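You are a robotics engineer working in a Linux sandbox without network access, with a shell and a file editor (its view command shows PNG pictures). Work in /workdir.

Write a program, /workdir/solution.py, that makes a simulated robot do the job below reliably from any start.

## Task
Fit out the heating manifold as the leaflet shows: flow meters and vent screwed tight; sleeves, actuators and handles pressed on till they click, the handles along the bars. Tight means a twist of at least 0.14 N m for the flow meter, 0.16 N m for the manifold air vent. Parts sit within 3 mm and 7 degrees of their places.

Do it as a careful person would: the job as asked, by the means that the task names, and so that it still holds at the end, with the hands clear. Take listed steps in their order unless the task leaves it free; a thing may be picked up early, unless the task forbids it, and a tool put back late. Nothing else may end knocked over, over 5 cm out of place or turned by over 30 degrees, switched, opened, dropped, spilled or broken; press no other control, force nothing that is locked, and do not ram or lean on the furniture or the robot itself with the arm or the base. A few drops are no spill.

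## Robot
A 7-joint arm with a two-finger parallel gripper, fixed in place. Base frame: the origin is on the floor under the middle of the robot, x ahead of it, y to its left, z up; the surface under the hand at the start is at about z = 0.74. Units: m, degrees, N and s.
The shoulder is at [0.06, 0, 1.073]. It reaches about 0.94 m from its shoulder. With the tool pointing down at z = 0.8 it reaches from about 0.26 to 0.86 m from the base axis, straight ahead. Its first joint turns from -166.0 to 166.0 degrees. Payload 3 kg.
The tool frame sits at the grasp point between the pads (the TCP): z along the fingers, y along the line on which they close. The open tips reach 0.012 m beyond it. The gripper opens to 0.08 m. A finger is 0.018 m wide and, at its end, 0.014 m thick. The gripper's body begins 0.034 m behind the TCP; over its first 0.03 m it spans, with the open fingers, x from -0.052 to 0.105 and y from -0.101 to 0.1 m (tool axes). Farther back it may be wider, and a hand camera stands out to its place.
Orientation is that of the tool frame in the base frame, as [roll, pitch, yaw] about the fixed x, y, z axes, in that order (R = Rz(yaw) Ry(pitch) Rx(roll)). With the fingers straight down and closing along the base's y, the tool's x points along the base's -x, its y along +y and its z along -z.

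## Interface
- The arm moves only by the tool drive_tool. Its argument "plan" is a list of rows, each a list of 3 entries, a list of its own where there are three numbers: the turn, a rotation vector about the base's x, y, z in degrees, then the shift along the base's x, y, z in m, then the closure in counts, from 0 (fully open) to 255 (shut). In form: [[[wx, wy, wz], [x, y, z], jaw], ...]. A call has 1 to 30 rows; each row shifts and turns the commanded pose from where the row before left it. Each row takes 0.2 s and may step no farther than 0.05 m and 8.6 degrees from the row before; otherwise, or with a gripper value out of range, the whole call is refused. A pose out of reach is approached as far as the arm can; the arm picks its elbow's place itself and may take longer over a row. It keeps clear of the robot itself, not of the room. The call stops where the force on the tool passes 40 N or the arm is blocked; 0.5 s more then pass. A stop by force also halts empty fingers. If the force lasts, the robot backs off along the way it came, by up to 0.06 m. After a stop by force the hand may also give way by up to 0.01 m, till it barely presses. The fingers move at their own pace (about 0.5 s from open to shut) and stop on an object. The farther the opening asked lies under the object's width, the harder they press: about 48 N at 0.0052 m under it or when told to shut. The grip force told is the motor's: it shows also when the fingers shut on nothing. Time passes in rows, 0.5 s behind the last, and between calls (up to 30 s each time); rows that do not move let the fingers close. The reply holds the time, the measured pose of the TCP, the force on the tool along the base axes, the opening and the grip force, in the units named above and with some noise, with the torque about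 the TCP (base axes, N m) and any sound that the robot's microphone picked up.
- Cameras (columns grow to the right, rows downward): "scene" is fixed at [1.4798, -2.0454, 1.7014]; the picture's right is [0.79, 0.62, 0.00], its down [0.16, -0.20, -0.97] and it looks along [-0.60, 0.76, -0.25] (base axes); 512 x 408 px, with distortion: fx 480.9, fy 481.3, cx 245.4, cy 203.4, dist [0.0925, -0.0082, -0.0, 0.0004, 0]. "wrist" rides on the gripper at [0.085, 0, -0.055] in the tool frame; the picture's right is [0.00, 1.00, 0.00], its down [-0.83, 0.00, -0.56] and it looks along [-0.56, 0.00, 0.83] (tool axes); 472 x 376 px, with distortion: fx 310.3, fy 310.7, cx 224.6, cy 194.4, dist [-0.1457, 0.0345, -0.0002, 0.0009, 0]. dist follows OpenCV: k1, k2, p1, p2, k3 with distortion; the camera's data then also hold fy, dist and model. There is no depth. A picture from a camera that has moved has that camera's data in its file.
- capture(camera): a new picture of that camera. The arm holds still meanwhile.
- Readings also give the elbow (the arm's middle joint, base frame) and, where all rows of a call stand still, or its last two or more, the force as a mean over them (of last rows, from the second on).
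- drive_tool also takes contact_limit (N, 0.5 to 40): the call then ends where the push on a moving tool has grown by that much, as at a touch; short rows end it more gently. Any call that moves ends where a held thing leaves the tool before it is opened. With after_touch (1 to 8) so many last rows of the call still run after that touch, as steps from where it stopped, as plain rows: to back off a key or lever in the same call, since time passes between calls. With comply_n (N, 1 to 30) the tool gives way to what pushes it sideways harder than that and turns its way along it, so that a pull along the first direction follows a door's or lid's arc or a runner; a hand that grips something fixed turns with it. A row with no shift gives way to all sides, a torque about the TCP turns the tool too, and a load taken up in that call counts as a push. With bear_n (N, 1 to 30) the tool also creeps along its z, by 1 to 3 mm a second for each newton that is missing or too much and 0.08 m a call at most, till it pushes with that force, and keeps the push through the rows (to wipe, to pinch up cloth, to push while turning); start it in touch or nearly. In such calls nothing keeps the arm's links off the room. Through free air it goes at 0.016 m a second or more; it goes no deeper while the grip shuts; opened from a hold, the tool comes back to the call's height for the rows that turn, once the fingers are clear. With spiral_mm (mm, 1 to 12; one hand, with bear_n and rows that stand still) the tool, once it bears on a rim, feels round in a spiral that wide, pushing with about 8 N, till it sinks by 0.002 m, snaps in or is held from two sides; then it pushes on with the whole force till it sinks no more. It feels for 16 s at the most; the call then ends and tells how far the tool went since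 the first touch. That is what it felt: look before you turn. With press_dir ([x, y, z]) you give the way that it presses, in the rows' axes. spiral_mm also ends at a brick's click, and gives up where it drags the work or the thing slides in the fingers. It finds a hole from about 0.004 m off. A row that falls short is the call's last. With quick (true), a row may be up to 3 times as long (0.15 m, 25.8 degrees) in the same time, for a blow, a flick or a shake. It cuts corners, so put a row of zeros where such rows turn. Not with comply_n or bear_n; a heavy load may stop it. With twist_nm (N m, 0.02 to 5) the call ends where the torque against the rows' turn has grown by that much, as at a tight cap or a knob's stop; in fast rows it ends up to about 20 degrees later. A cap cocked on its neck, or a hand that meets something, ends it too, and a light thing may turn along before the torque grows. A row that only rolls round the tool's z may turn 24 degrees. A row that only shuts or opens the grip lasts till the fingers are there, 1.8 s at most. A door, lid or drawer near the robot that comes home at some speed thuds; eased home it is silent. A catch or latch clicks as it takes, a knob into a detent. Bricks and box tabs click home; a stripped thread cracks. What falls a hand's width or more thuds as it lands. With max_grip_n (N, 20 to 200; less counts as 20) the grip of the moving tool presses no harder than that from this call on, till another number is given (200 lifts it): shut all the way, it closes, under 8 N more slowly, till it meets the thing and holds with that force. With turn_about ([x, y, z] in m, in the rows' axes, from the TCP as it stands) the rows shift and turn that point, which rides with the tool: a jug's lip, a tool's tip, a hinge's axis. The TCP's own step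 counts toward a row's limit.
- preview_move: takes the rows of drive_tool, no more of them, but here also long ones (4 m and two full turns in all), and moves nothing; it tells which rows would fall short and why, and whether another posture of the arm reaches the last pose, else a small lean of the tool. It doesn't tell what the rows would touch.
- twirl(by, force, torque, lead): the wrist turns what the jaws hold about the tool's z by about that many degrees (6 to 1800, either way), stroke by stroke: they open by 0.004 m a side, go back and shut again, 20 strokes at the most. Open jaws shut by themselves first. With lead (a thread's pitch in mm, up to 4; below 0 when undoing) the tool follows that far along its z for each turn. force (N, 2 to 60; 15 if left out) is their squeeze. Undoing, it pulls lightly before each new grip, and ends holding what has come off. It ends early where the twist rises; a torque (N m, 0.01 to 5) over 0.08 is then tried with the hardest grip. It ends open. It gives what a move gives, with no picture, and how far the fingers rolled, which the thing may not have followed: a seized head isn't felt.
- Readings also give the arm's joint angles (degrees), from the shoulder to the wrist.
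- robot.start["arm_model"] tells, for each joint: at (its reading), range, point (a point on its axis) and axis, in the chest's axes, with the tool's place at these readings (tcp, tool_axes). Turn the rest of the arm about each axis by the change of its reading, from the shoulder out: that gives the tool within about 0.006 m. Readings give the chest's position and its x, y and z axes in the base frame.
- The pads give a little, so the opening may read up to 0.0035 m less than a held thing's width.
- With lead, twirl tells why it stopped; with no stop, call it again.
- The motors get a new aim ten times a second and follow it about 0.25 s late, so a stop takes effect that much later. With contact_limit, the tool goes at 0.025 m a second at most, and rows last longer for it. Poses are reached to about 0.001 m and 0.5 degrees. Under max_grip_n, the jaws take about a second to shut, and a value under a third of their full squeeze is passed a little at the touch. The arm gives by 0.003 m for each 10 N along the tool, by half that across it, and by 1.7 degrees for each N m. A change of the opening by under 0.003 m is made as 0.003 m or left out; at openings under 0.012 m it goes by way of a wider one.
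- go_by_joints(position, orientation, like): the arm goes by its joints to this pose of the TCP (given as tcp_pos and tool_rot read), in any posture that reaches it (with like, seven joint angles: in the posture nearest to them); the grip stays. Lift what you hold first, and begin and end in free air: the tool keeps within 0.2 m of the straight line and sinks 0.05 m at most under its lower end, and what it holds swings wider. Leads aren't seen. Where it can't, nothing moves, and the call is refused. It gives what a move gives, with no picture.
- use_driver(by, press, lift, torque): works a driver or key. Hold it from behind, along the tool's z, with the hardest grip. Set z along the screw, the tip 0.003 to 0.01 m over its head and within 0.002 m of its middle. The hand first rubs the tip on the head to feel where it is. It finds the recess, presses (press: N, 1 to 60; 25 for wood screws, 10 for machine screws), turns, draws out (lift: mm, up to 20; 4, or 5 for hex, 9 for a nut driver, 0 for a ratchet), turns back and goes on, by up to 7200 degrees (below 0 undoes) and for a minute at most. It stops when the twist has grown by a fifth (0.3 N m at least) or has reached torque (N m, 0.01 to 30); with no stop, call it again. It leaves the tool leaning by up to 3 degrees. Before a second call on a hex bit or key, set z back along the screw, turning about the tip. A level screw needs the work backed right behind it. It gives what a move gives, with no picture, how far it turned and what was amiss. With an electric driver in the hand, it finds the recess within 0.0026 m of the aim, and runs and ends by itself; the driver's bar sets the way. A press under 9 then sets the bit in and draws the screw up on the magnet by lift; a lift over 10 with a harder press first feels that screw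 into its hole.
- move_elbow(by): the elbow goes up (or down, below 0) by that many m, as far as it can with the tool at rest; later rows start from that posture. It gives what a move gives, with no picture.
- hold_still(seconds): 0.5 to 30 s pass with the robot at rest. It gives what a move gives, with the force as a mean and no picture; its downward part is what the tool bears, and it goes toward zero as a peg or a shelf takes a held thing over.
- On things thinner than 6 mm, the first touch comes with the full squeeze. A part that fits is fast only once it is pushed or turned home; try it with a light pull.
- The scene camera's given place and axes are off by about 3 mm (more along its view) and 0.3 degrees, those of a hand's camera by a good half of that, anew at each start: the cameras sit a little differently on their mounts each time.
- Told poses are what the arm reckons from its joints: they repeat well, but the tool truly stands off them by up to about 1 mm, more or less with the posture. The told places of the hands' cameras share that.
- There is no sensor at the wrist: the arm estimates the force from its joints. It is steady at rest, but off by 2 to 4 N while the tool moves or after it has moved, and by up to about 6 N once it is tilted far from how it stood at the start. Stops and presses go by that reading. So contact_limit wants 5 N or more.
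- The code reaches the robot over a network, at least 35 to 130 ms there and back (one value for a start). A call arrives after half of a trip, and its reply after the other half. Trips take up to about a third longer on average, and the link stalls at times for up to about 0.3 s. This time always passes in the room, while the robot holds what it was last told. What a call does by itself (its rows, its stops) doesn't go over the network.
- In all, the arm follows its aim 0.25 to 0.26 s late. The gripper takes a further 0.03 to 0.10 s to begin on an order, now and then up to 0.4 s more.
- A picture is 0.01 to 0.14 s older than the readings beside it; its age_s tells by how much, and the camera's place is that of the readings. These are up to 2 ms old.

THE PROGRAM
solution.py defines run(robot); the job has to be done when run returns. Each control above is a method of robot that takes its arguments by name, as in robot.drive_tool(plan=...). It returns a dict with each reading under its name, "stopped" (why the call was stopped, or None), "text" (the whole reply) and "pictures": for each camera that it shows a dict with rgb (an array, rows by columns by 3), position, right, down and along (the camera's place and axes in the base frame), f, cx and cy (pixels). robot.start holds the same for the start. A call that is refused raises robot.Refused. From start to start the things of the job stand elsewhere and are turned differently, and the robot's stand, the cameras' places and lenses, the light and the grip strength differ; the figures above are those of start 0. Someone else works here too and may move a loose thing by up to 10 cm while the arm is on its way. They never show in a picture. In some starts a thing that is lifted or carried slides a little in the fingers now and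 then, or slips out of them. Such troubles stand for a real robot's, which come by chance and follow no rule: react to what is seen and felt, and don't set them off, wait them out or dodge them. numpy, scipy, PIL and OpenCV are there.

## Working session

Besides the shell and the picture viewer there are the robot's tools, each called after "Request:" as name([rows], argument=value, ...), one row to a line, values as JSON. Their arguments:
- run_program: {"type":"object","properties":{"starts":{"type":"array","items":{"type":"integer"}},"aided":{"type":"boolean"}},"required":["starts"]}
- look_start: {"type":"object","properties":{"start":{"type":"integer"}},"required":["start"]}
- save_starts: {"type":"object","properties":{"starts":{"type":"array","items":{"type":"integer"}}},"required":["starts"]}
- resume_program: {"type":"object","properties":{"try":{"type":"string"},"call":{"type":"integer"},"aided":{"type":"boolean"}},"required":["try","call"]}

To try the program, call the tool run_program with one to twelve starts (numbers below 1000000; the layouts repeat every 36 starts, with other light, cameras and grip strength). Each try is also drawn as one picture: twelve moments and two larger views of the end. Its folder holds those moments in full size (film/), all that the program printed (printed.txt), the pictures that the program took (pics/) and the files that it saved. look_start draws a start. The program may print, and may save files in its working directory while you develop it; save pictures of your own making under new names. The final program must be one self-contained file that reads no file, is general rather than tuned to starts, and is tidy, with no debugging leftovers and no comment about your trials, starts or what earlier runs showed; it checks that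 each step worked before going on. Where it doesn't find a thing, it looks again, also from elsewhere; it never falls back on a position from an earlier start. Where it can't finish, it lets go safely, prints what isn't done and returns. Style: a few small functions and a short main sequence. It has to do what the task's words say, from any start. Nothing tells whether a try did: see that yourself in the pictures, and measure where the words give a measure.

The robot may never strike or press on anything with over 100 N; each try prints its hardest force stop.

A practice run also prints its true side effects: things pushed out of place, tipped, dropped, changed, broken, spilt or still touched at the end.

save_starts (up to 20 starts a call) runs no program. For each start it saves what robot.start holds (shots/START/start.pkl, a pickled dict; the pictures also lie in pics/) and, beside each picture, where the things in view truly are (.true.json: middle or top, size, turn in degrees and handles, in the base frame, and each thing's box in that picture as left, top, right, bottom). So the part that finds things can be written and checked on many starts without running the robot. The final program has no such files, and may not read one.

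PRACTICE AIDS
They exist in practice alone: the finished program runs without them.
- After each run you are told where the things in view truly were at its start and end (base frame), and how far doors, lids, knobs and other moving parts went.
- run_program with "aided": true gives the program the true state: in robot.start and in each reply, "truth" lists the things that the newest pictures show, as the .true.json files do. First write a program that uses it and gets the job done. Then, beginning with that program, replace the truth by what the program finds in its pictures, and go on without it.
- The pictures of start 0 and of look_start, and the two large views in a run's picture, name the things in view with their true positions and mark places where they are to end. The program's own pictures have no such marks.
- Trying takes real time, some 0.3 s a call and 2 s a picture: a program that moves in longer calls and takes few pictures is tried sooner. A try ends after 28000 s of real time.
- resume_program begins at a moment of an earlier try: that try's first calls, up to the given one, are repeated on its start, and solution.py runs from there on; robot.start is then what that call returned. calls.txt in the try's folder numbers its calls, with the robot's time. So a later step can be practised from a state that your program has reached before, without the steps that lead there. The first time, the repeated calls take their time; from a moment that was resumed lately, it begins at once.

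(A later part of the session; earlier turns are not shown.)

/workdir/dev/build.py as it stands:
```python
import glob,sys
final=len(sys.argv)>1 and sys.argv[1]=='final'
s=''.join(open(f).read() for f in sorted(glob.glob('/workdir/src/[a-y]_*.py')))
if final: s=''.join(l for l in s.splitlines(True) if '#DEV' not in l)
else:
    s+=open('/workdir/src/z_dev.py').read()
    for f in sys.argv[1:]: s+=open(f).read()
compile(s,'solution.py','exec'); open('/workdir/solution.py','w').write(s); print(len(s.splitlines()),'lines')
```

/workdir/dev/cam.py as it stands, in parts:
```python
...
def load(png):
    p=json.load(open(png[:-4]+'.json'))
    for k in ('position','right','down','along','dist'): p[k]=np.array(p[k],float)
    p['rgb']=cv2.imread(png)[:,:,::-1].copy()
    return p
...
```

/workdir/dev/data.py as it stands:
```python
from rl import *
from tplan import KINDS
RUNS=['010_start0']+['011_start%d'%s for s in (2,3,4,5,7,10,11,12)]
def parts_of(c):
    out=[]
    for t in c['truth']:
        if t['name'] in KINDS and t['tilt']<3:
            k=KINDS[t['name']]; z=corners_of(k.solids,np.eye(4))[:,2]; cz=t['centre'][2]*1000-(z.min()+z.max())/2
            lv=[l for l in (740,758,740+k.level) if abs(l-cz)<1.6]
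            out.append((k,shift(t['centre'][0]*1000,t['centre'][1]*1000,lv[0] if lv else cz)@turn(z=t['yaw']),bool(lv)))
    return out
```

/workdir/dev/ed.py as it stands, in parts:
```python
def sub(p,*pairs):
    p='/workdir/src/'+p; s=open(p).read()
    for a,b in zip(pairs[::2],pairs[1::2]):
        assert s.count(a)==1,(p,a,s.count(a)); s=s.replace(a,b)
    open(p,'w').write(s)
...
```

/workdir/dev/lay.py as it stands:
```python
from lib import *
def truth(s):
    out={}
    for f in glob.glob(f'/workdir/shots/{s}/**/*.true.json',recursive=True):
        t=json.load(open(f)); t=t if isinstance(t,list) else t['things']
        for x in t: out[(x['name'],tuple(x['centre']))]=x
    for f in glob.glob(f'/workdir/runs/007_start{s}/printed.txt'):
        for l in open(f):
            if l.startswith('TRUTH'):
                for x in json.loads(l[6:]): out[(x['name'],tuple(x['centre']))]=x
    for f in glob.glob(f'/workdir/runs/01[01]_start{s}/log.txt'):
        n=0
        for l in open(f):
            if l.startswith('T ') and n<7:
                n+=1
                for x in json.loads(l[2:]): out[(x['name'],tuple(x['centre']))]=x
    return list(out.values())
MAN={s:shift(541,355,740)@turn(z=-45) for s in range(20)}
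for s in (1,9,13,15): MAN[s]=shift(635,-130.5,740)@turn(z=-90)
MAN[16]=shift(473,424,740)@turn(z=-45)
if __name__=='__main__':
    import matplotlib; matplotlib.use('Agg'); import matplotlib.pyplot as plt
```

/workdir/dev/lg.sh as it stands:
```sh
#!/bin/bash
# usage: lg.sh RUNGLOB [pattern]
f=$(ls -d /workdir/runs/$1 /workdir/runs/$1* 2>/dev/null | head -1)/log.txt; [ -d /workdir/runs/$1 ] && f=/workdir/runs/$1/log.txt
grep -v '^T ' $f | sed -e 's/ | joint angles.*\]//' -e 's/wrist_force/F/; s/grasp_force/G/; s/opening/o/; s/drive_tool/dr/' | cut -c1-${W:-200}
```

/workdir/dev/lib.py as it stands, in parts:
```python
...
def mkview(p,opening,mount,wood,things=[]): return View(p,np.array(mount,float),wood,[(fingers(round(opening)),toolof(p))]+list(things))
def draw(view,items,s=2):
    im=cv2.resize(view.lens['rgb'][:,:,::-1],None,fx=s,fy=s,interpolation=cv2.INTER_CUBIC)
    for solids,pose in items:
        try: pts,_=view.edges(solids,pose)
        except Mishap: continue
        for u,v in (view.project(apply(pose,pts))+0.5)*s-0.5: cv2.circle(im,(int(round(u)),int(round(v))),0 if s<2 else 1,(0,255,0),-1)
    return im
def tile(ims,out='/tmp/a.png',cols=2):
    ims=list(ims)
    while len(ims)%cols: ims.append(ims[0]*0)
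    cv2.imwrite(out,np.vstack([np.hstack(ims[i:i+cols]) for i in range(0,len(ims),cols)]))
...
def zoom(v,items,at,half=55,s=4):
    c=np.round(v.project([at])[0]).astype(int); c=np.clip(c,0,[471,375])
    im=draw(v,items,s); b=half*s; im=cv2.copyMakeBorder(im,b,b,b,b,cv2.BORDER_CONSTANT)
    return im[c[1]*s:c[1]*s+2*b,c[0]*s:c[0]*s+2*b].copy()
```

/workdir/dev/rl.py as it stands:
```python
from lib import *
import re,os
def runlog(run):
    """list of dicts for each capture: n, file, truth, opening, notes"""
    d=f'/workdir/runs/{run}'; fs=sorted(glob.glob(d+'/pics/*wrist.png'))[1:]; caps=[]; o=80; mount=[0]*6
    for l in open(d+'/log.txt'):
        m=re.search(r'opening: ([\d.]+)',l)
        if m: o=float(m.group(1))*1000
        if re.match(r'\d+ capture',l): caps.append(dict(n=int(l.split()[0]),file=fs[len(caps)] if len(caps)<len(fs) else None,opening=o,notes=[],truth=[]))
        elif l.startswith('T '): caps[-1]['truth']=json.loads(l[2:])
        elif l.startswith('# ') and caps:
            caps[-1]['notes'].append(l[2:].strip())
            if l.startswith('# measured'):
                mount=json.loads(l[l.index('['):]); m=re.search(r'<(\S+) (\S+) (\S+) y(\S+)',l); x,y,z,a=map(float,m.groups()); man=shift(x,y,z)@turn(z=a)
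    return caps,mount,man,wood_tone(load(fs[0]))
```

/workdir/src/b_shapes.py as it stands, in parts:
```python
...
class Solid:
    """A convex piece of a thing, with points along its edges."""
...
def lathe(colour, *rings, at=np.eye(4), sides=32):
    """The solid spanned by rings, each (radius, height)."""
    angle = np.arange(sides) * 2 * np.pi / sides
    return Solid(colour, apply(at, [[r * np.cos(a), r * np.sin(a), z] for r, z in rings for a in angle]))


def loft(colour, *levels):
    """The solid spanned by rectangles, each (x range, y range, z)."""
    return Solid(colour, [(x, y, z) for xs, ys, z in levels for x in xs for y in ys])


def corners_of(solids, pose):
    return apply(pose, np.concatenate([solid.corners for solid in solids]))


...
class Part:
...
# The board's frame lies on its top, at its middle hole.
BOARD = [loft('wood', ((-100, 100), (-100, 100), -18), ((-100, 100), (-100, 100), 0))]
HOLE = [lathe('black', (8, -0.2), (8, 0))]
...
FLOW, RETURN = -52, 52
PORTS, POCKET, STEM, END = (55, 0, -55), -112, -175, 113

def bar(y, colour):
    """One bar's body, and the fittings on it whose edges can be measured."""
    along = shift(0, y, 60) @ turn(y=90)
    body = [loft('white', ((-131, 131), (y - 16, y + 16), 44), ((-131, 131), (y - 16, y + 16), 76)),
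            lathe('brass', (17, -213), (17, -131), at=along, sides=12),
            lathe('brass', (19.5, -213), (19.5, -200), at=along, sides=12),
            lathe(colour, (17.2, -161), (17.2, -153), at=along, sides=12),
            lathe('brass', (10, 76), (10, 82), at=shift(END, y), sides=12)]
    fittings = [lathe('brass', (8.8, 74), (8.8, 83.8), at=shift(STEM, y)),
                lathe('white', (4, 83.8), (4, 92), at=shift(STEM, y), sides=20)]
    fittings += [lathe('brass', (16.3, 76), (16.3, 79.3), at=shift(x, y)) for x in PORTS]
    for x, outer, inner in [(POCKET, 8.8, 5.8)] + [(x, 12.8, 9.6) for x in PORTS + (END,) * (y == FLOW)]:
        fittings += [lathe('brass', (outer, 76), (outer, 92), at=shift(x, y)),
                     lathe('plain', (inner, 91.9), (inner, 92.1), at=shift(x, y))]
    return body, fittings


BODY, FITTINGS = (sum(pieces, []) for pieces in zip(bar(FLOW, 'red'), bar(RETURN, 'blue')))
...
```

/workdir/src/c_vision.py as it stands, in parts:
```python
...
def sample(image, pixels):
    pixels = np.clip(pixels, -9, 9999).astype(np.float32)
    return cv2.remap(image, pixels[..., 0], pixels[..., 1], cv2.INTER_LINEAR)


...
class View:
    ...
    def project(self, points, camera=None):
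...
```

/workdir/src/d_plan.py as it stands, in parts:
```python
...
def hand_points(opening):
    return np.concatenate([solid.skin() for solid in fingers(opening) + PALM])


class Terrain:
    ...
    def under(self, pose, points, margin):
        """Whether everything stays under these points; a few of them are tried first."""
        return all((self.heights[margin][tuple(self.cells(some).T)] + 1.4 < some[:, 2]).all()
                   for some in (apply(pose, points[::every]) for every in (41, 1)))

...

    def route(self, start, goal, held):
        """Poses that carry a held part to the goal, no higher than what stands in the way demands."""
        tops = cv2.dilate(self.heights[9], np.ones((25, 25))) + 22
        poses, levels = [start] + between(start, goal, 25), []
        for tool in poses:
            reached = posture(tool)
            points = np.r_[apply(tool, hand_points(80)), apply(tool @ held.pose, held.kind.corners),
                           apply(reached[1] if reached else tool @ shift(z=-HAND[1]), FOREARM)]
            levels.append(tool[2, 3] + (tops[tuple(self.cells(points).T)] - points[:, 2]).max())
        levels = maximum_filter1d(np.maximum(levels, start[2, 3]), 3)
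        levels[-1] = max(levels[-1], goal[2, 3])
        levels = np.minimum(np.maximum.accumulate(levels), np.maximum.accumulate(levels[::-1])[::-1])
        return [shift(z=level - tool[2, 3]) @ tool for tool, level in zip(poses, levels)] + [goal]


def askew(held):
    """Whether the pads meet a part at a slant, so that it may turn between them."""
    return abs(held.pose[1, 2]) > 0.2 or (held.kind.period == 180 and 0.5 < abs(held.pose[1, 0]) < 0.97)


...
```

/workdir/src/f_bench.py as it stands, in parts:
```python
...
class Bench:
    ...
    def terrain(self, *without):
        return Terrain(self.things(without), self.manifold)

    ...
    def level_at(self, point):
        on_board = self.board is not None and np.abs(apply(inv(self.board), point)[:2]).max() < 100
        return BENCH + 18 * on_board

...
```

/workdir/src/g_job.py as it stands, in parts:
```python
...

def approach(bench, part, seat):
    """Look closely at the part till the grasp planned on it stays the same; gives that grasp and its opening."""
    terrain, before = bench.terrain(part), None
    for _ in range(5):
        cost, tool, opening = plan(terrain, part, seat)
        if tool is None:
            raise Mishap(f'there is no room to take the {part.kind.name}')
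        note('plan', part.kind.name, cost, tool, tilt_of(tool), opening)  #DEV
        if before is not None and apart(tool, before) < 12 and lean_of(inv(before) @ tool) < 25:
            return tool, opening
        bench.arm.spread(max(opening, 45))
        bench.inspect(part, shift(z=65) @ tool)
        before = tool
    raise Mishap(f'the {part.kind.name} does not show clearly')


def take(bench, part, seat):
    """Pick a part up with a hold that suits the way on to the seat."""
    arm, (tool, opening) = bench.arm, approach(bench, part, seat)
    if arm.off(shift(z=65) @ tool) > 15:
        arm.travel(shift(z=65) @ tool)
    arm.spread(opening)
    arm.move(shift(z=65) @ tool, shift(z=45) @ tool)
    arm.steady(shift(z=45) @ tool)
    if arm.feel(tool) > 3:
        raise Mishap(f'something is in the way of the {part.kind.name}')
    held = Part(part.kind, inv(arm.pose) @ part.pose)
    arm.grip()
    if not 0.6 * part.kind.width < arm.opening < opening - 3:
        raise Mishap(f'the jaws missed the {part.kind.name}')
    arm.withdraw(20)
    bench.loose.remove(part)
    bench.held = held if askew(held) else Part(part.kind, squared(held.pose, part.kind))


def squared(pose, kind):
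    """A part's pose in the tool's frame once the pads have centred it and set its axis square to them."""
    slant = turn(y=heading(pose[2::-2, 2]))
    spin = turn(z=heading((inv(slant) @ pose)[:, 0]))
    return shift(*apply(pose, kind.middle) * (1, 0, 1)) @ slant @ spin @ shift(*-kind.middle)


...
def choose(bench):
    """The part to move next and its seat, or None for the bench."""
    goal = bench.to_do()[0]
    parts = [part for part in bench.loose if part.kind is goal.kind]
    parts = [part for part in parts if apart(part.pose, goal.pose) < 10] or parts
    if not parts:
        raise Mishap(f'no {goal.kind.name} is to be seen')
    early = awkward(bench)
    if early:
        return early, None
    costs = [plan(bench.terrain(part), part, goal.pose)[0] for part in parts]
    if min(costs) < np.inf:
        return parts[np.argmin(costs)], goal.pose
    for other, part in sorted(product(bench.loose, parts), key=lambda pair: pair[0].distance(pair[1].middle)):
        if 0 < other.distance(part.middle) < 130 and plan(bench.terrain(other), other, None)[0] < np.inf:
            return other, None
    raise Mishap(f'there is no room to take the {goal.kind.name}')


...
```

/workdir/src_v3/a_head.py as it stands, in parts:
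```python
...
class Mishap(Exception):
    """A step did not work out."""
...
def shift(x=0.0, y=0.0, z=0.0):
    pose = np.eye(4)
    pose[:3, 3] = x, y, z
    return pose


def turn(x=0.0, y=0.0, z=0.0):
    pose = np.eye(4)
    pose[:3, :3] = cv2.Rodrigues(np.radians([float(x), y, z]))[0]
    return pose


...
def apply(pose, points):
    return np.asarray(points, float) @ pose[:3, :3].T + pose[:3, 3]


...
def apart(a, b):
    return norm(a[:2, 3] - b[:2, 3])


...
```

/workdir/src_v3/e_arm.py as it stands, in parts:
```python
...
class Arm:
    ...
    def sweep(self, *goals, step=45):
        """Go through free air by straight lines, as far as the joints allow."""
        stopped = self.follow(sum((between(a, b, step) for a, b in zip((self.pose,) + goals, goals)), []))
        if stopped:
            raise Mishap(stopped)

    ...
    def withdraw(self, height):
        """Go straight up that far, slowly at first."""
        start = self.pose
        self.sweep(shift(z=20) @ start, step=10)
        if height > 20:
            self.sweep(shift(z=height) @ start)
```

View /tmp/a.png

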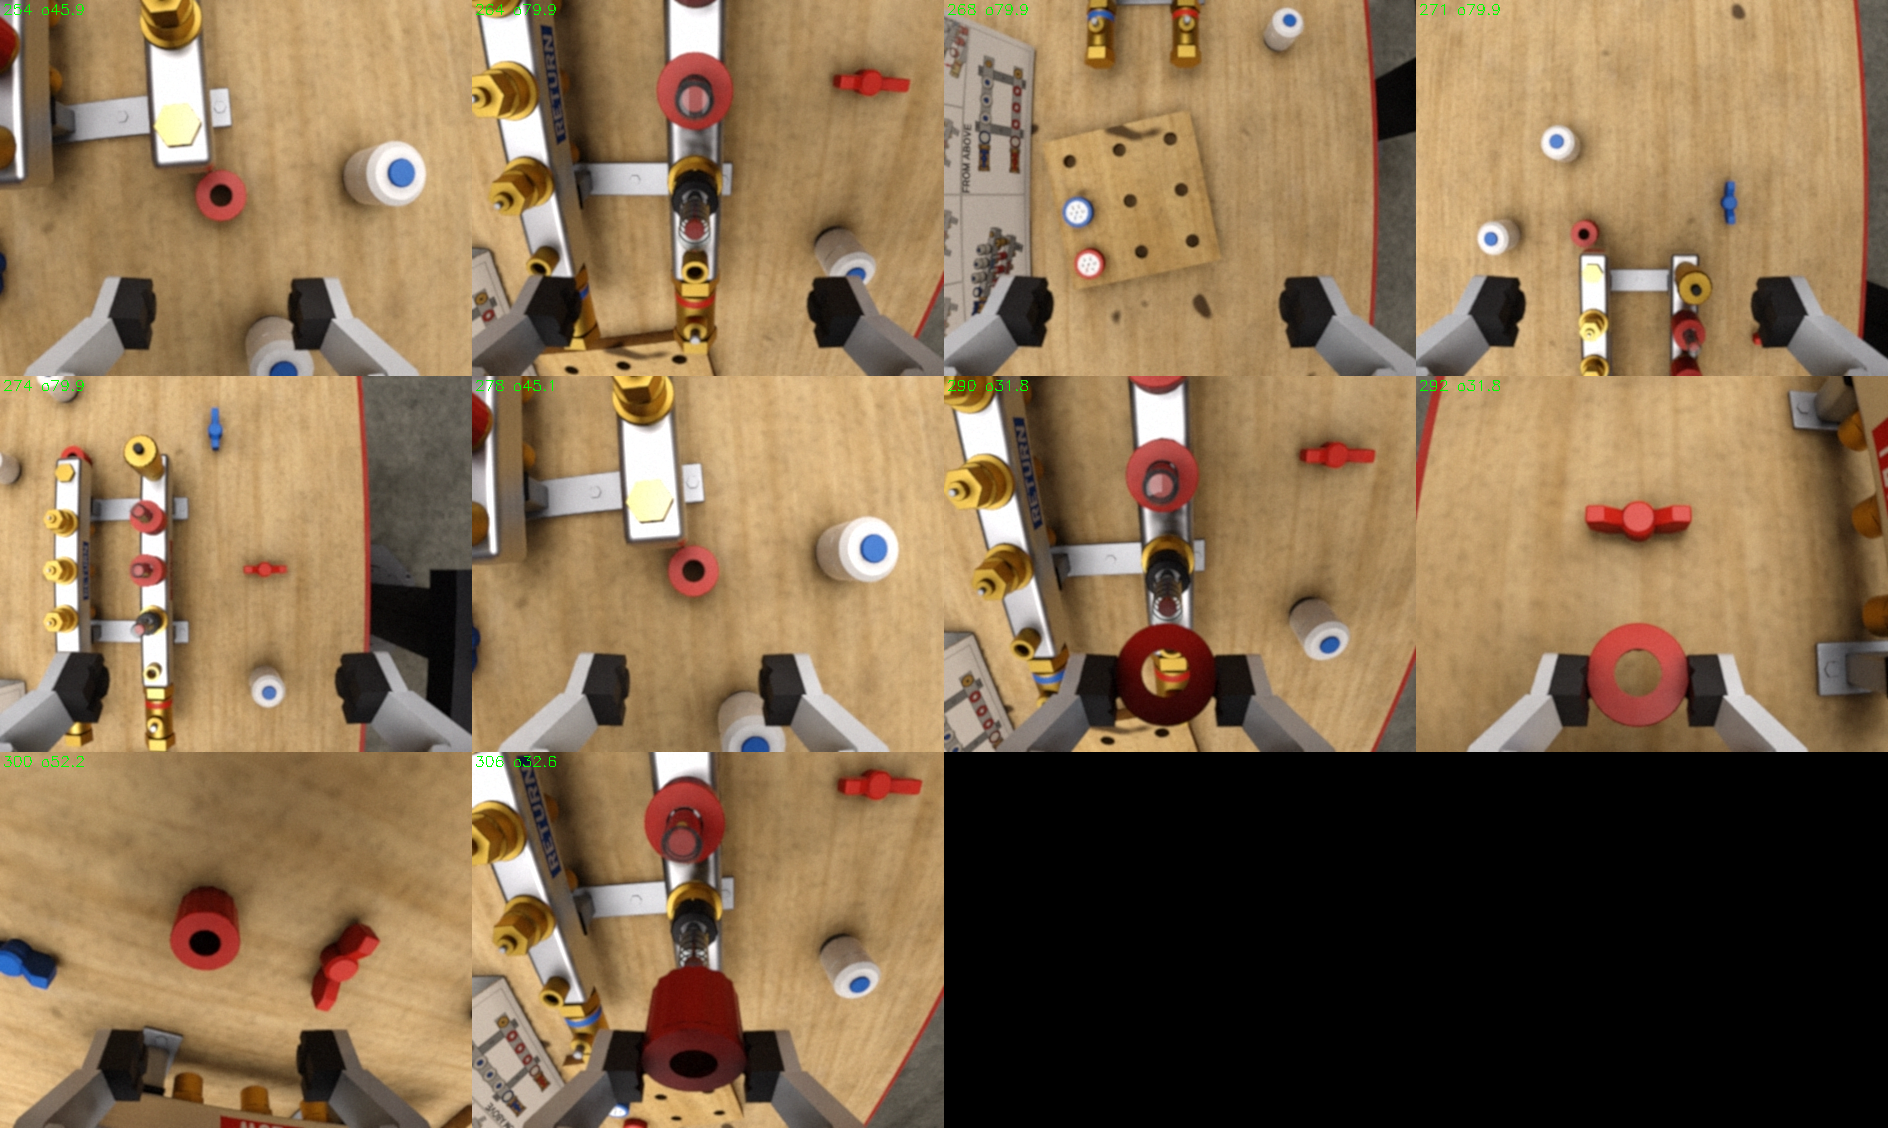

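```bash
cd /workdir/dev; python3 - <<'E'
from data import *
caps,mount,man,wood=runlog('016_start9'); ims=[]
for c in caps:
    if c['n'] in (254,271,274):
        v=mkview(load(c['file']),c['opening'],mount,wood); ims.append(cv2.resize(zoom(v,[(BODY,man),(FITTINGS,man)],apply(man,(125,52,70)),*( (70,4) if c['n']==254 else (35,8))),(560,560)))
for run,lo,hi in (('016_start9',5,20),):
    for c in caps[1:6]:
        v=mkview(load(c['file']),c['opening'],mount,wood); ims.append(cv2.resize(draw(v,[(BODY,man),(FITTINGS,man)],2),(560,560)))
tile(ims[:6],cols=3)
E
```

```text
(no output)
```

View /tmp/a.png

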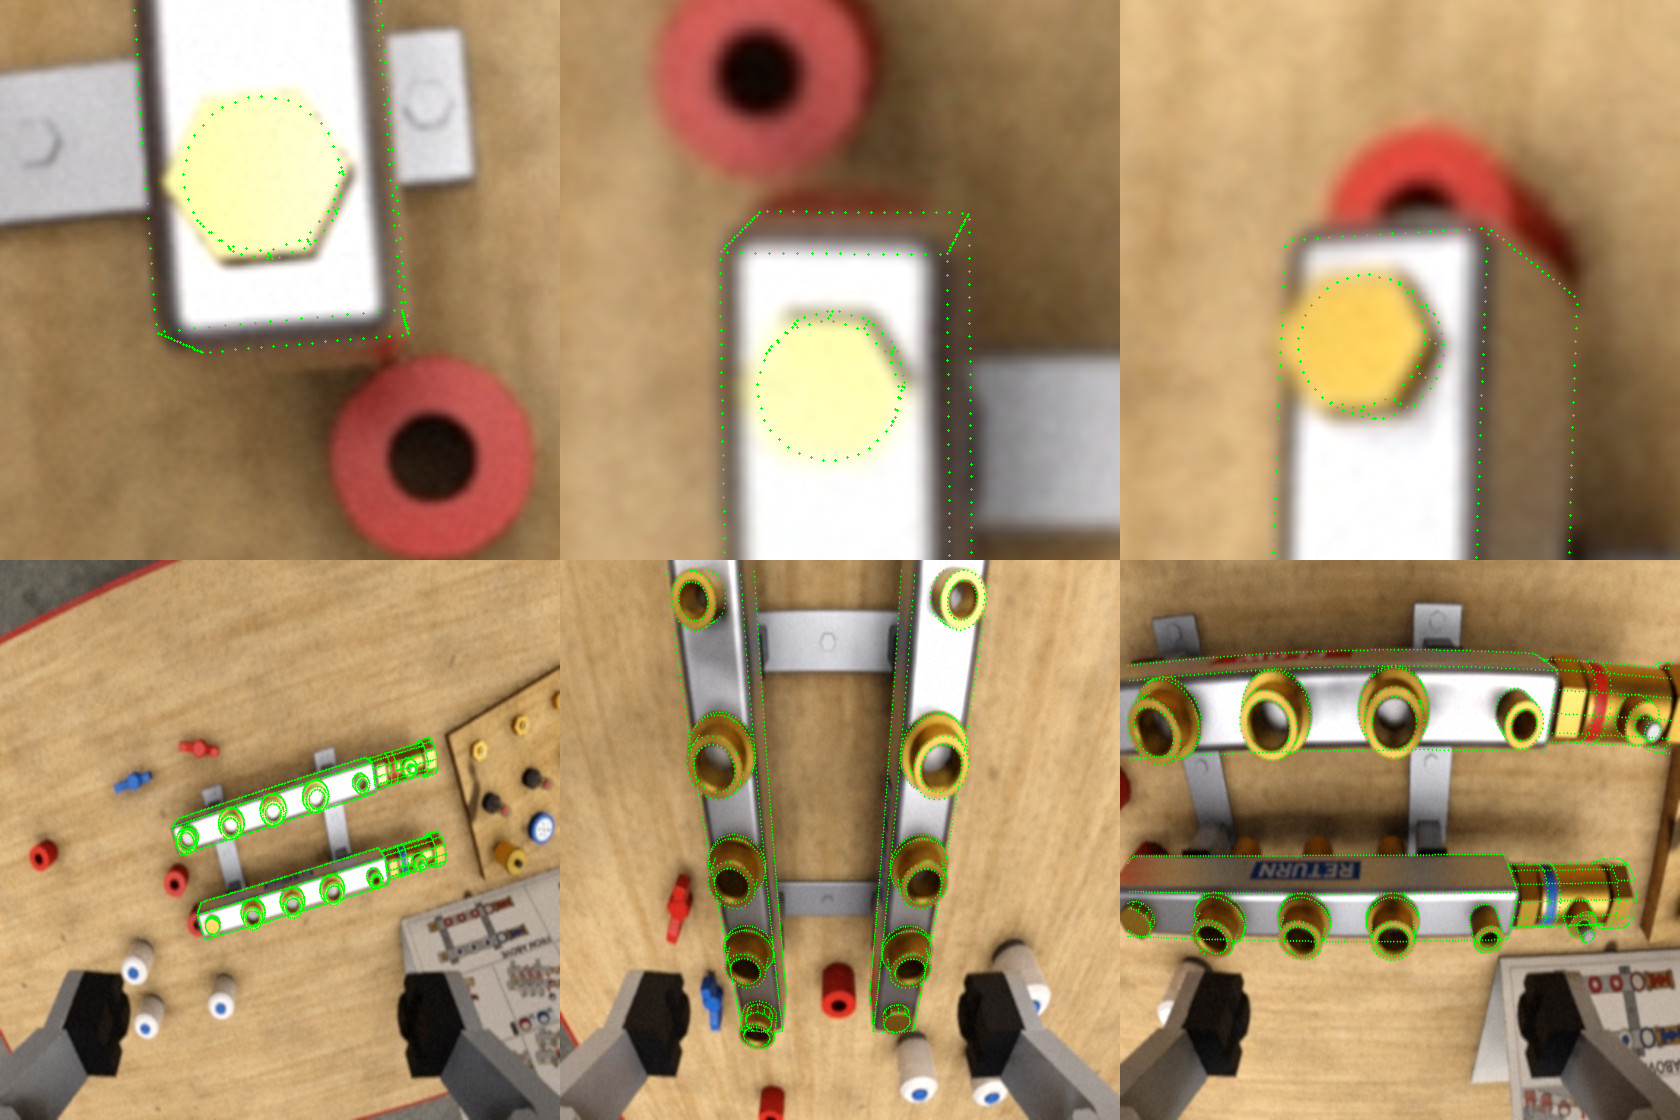

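```bash
cd /workdir; W=170 dev/lg.sh 016_start16 | awk '$1==326,$1==420' | grep -E "^# (identify actuator|on seat|MISHAP|plan|board)|capture" | awk '/identify/{m=0; for(i=4;i<=7;i++){split($i,a,":"); if(a[2]+0>m)m=a[2]+0}; if(m<1.15)next} {print}' | head -40
```

```text
326 capture
# on seat actuator -0.26 -0.29 -0.29
329 capture
332 capture
335 capture
338 capture
341 capture
345 capture
348 capture
352 capture
355 capture
358 capture
361 capture
364 capture
# identify actuator 0:0.89 90:1.18 179:0.97 <417.6 499.0 760.5 y141.5 l90> | err [-106.2, 12.9, -87.5] yaw -94.0 tilt 0
367 capture
# identify actuator 0:0.66 90:1.44 179:0.83 <376.3 461.8 760.5 y-48.1 l90> | err [-112.5, 16.7, -87.5] yaw -94.0 tilt 0
# MISHAP there is no room to take the actuator
372 capture
# on seat actuator -0.30 -0.30 -0.31
375 capture
378 capture
381 capture
384 capture
387 capture
391 capture
395 capture
398 capture
401 capture
404 capture
407 capture
410 capture
413 capture
# identify actuator 0:0.72 90:1.51 179:0.85 <377.4 458.9 760.5 y-29.6 l90> | err [-112.7, 14.8, -87.5] yaw -94.0 tilt 0
# MISHAP there is no room to take the actuator
418 capture
# on seat actuator -0.29 -0.28 -0.31
```

```bash
cd /workdir/dev; python3 - <<'E'
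from data import *
caps,mount,man,wood=runlog('016_start9'); ims=[]
x,y=np.meshgrid(np.arange(-140,160,0.4),np.arange(110,-110,-0.4)); pts=apply(man,np.dstack([x,y,0*x+3]))
for c in [caps[3],caps[5]]+[c for c in caps if c['n'] in (254,274)]:
    v=mkview(load(c['file']),c['opening'],mount,wood); im=sample(v.lens['rgb'],v.project(pts))[:,:,::-1].copy()
    for gx in range(-140,160,20): cv2.putText(im,str(gx),(int((gx+140)/0.4),545),0,0.35,(0,255,0),1); cv2.line(im,(int((gx+140)/0.4),260),(int((gx+140)/0.4),290),(0,255,0))
    for gy in range(-100,101,20): cv2.putText(im,str(gy),(0,int((110-gy)/0.4)),0,0.35,(0,255,0),1); [cv2.line(im,(a,int((110-gy)/0.4)),(a+12,int((110-gy)/0.4)),(0,255,0)) for a in (130,560)]
    ims.append(im)
tile(ims)
E
```

```text
(no output)
```

View /tmp/a.png

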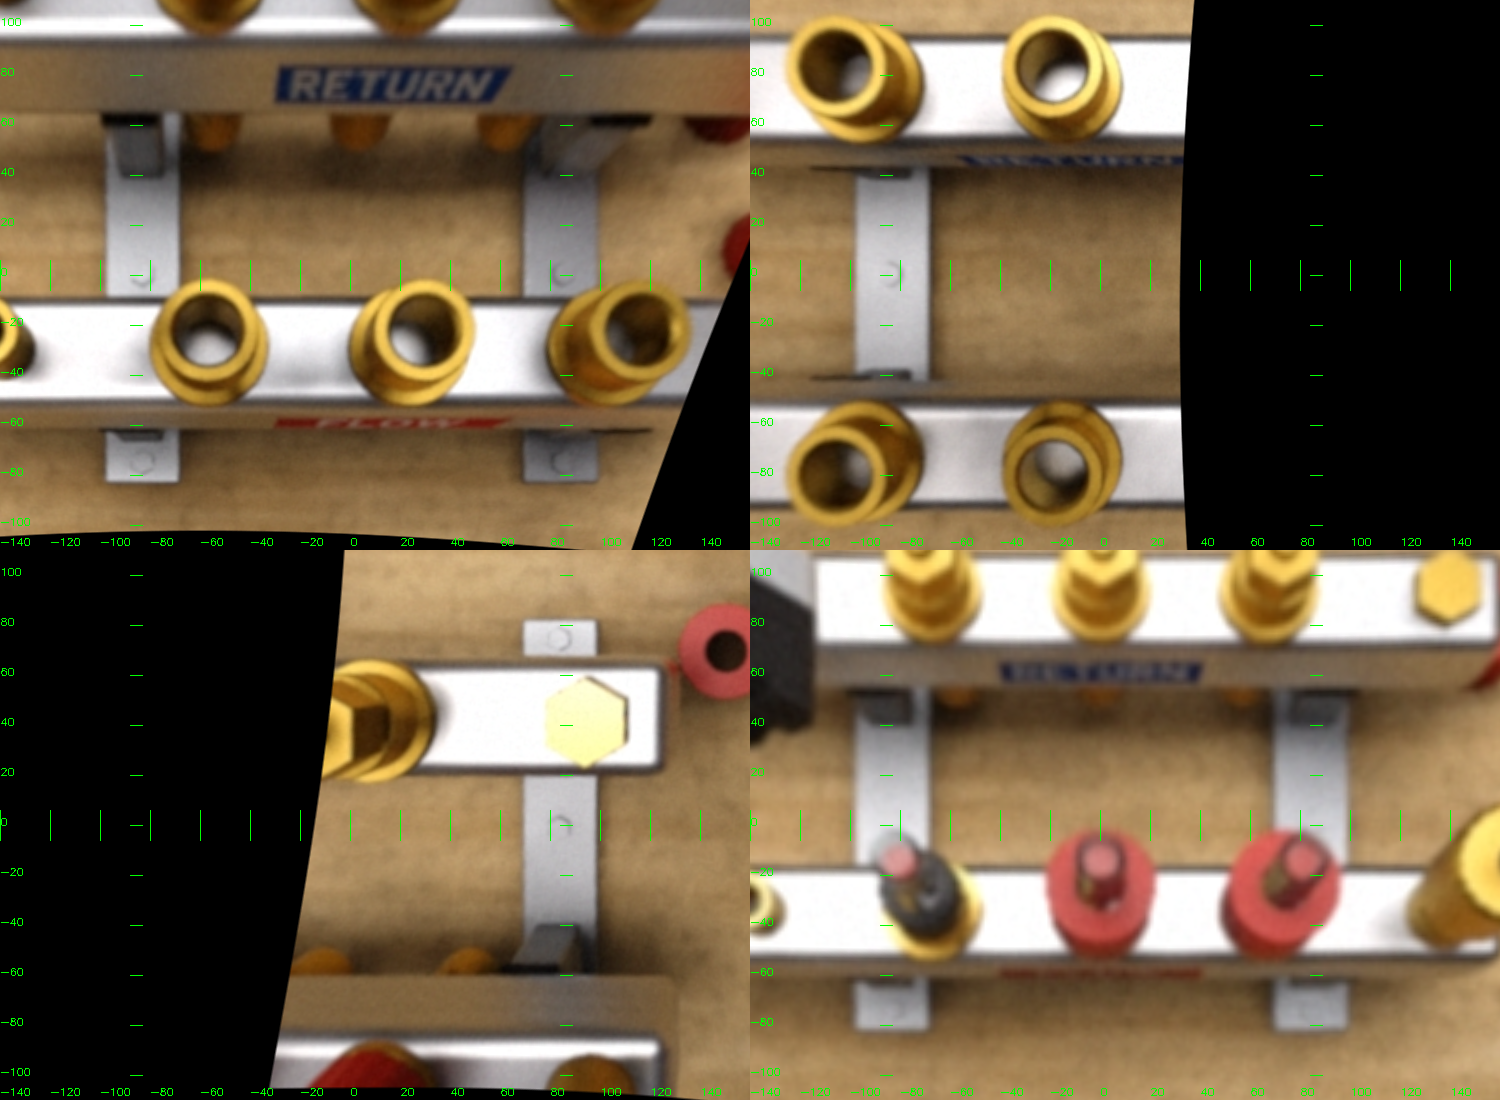

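```bash
cd /workdir/dev && python3 - <<'E'
from ed import *
sub('b_shapes.py',"loft('white', ((-131, 131), (y - 16, y + 16), 44), ((-131, 131), (y - 16, y + 16), 76)),","box('white', (-131, 134), (y - 16, y + 16), (44, 76)),",
"""    fittings = [lathe('brass', (8.8, 74)""","""    body += [box('plain', (x - 15, x + 15), (0, 1.6 * y), (0, 4)) for x in FEET]
    body += [lathe('plain', (11, low), (11, 44), at=shift(x, y), sides=8)
             for xs, low in ((FEET, 4), (PORTS, 20)) for x in xs]
    fittings = [lathe('brass', (8.8, 74)""",
"PORTS, POCKET, STEM, END = (55, 0, -55), -112, -175, 113","PORTS, FEET, POCKET, STEM, END = (55, 0, -55), (84, -84), -112, -175, 113",
"BOARD = [loft('wood', ((-100, 100), (-100, 100), -18), ((-100, 100), (-100, 100), 0))]","BOARD = [box('wood', (-100, 100), (-100, 100), (-18, 0))]",
"""def corners_of(""","""def box(colour, *ranges):
    return Solid(colour, list(product(*ranges)))


def corners_of(""")
sub('d_plan.py',"""    def route(self""","""    def way_out(self, tool, held, opening):
        \"\"\"The nearest tool pose to this one from which a held part can rise without catching under anything.\"\"\"
        for distance, angle in product((0, 4, 8, 14, 20, 30), range(0, 360, 20)):
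            moved = shift(*turn(z=angle)[:2, 0] * distance) @ tool
            if self.under(moved @ held.pose, held.kind.corners, 2) and self.under(moved, hand_points(opening), 2):
                return moved
        return tool

    def route(self""")
sub('g_job.py',"""    arm.withdraw(20)
    bench.loose.remove(part)
    bench.held = held if askew(held) else Part(part.kind, squared(held.pose, part.kind))
""","""    bench.loose.remove(part)
    bench.held = held if askew(held) else Part(part.kind, squared(held.pose, part.kind))
    lifted = shift(z=bench.level_at(part.middle) + 6 - apply(part.pose, part.kind.corners)[:, 2].min()) @ arm.pose
    arm.sweep(lifted, terrain.way_out(lifted, held, round(arm.opening)), step=10)
""","""def approach(bench, part, seat):""","def approach(bench, terrain, part, seat):","terrain, before = bench.terrain(part), None","before = None",
"""    arm, (tool, opening) = bench.arm, approach(bench, part, seat)
""","""    arm, terrain = bench.arm, bench.terrain(part)
    tool, opening = approach(bench, terrain, part, seat)
""",
"""    raise Mishap(f'there is no room to take the {goal.kind.name}')
""","""    bench.refuted += parts
    raise Mishap(f'there is no room to take the {goal.kind.name}')
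""")
E
sed -n 1,60p tplan.py
```

```text
from lay import *
KINDS={'valve insert':INSERT,'flow meter':METER,'manifold air vent':VENT,'locking sleeve':SLEEVE,'valve actuator':ACTUATOR,'red thermometer':DIALS['red'],'blue thermometer':DIALS['blue'],'red butterfly handle':HANDLES['red'],'blue butterfly handle':HANDLES['blue']}
def world(s):
    j=Bench(None); j.manifold=MAN[s]; T=truth(s)
    for t in T:
        if t['name'] in KINDS:
            k=KINDS[t['name']]; p=Part(k,shift(t['centre'][0]*1000,t['centre'][1]*1000,740 if k.clicks else 758)@turn(z=t['yaw']))
            if all(apart(p.pose,q.pose)>9 for q in j.loose): j.loose.append(p)
    v=[p for p in j.loose if p.kind is VENT]
    if v:
        j.board=v[0].pose@shift(-68,-68)
        for n,(k,h) in enumerate(HOLES):
            if not any(apart(p.pose,j.board@h)<9 for p in j.loose): j.loose.append(Part(k,j.board@h@turn(z=17*n*(k is INSERT))))
    return j
def step(j,routes=False):
    goal=j.to_do()[0]; part,seat=choose(j)
    c,tool,o=plan(j.terrain(part),part,seat); held=Part(part.kind,inv(tool)@part.pose); sk=askew(held)
    if not sk: held.pose=squared(held.pose,part.kind)
    j.loose.remove(part); t=j.terrain()
    w=part.kind.width if o<part.kind.width+20 else o-12
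    c2=t.cheapest(places(t,held,w,seat,tilt_of(tool)))[0]; t2=destination(t,held,w,seat,tilt_of(tool))
    if t2 is None: raise Mishap('no place')
    p=t2@held.pose; on=seat is not None and apart(p,seat)<1
    out='%s%s%s%s'%('~' if sk else '' if on else '*',part.kind.name.split()[-1][:3],'(%.0f>%.0f l%.0f)'%(tilt_of(tool),tilt_of(t2),lean_of(p)) if abs(tilt_of(tool))+abs(tilt_of(t2))>1 else '',':%.0f'%(c-c2) if c-c2>35 else '')+('/%.0f'%c2 if on and c2>20 else '')
    if routes: print(out,[int(r[2,3]-740) for r in t.route(shift(z=20)@tool,shift(z=part.kind.entry+45 if on else 40)@t2,held)])
    if on: j.fitted.append(goal)
    else:
        k=part.kind; lean=min(k.leans,key=lambda l:abs(l-lean_of(p))); m=Part(k,p).middle
        a=turn(z=heading(p[:,0])) @ turn(x=lean) if lean%180==0 else turn(z=heading(p[:,2])+90)@turn(x=lean)
        j.loose.append(Part(k,shift(m[0],m[1],740)@k.grounding(a)@a))
    return out
def simulate(j,upto=17,routes=False):
    out=[]; n=0
    while len(j.fitted)<upto and n<45:
        n+=1; goal=j.to_do()[0]
        try: out.append(step(j,routes))
        except Mishap as e:
            out.append('!!'+goal.kind.name[-6:] if 'seen' not in str(e) else '-'); ps=[p for p in j.loose if p.kind is goal.kind]
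            if ps: j.loose.remove(ps[0])
            j.fitted.append(goal)
    return ' '.join(out)
if __name__=='__main__':
  for s in map(int,sys.argv[1:]):
    j=world(s); t0=time.time(); print(s,simulate(j,17,len(sys.argv)==2),'%.0fs'%(time.time()-t0),flush=True)
```

```bash
cd /workdir/dev && python3 - <<'E'
s=open('tplan.py').read()
s=s.replace("    j.loose.remove(part); t=j.terrain()\n","    j.loose.remove(part); t=j.terrain()\n    up=shift(z=j.level_at(part.middle)+6-apply(part.pose,part.kind.corners)[:,2].min())@tool; wo=apart(t.way_out(up,Part(part.kind,inv(tool)@part.pose),round(part.kind.width if o<part.kind.width+20 else o-12)),up)\n")
s=s.replace("    if routes: print","    out+='[out%.0f]'%wo if wo>1 else ''\n    if routes: print")
open('tplan.py','w').write(s)
E
python3 tplan.py 0 1 2 3 4 5 6 7 8 9 > /tmp/t0.txt 2>&1 & python3 tplan.py 10 11 12 13 14 15 16 17 18 19 > /tmp/t1.txt 2>&1; wait; cat /tmp/t0.txt /tmp/t1.txt | sed 's/ins ins ins met met met ven/../'
```

```text
Still running in the background as job /tmp/bash_jobs.1000/2e0ba7a01978 (pid 6690).
```

```bash
sleep 120; cat /tmp/t0.txt /tmp/t1.txt | sed 's/ins ins ins met met met ven/../'; uptime
```

```text
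0 *act(-35>-35 l0):118 .. sle sle sle act act act(-10>-10 l0):84 the the han han(-10>-10 l0):92 60s
1 *sle(-10>-10 l0):91 *act(-20>-20 l0):97 *act(-35>-35 l0):148 .. sle sle sle act act act the the - han 101s
2 *sle(-10>-10 l0):115 *act(-35>-35 l0):125 .. sle sle sle act act act the the han han(-10>-10 l0):82 58s
3 .. sle sle sle act act act(-10>-10 l0):76 the the han han 22s
4 *han(20>20 l0):127 .. sle sle sle act act(-10>-10 l0):79 act(-10>-10 l0):89 the the han han 36s
5 *act(-20>-20 l0):98 *sle:47 .. sle sle sle(-10>-10 l0):103 act act act(-10>-10 l0):100 the the han han 100s
6 *act(-40>-40 l0):159 *han:1570 .. sle sle sle:51 act act(-10>-10 l0):94 act(-10>-10 l0):96 the the han han 86s
7 *act(-30>-30 l0):120 *act(-35>-35 l0):120 *han(20>20 l0):116 .. sle sle sle act act act the the han han 68s
8 *act(-20>-20 l0):92 .. sle sle sle:41 act act act(-10>-10 l0):89 the the han *han han 58s
9 *act(-30>-30 l0):116 *han:66 .. sle sle sle(-10>-10 l0):110[out4] act act act(-10>-10 l0):79 the the - han 54s
10 *sle(10>10 l0):84 *act(-30>-30 l0):97 *act(-20>-20 l0):94 .. sle sle sle act act act the the han han 106s
11 *act(-35>-35 l0):119 .. sle sle sle:65 act act act(-10>-10 l0):108 the the han han 85s
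12 *act(-35>-35 l0):152 .. sle sle sle(-10>-10 l0):112 act act act the the han han 50s
13 *act(-30>-30 l0):126 *act(-40>-40 l0):128 .. sle sle sle act act act the the han *han:65 han 75s
14 - - - - - - - *act(-20>-20 l0):94 *act(-20>-20 l0):91 sle sle *sle(30>30 l0):128 sle act act act(-10>-10 l0):79 - - han han 108s
15 *act(-20>-20 l0):95 *han(20>20 l0):127 .. sle sle sle act act act the the - han 54s
16 ins ins:74 ins:73 met met met ven sle sle sle act act(-10>-10 l0):77 act(-10>-10 l0):83 the the han *han han 30s
17 *act(-20>-20 l0):104 .. sle sle sle act act(-10>-10 l0):84 act(-10>-10 l0):116 the the han *han han 96s
18 *act(-20>-20 l0):97 .. sle sle sle(-10>-10 l0):86 act act act:57 the the han han 58s
19 *act(-30>-30 l0):97 .. sle sle sle:69 act act act the the han han 45s
 18:02:33 up  9:27,  0 users,  load average: 0.83, 1.51, 1.06
```

```bash
cd /workdir && python3 dev/build.py && cp -r src src_v4
```

```text
1367 lines
```

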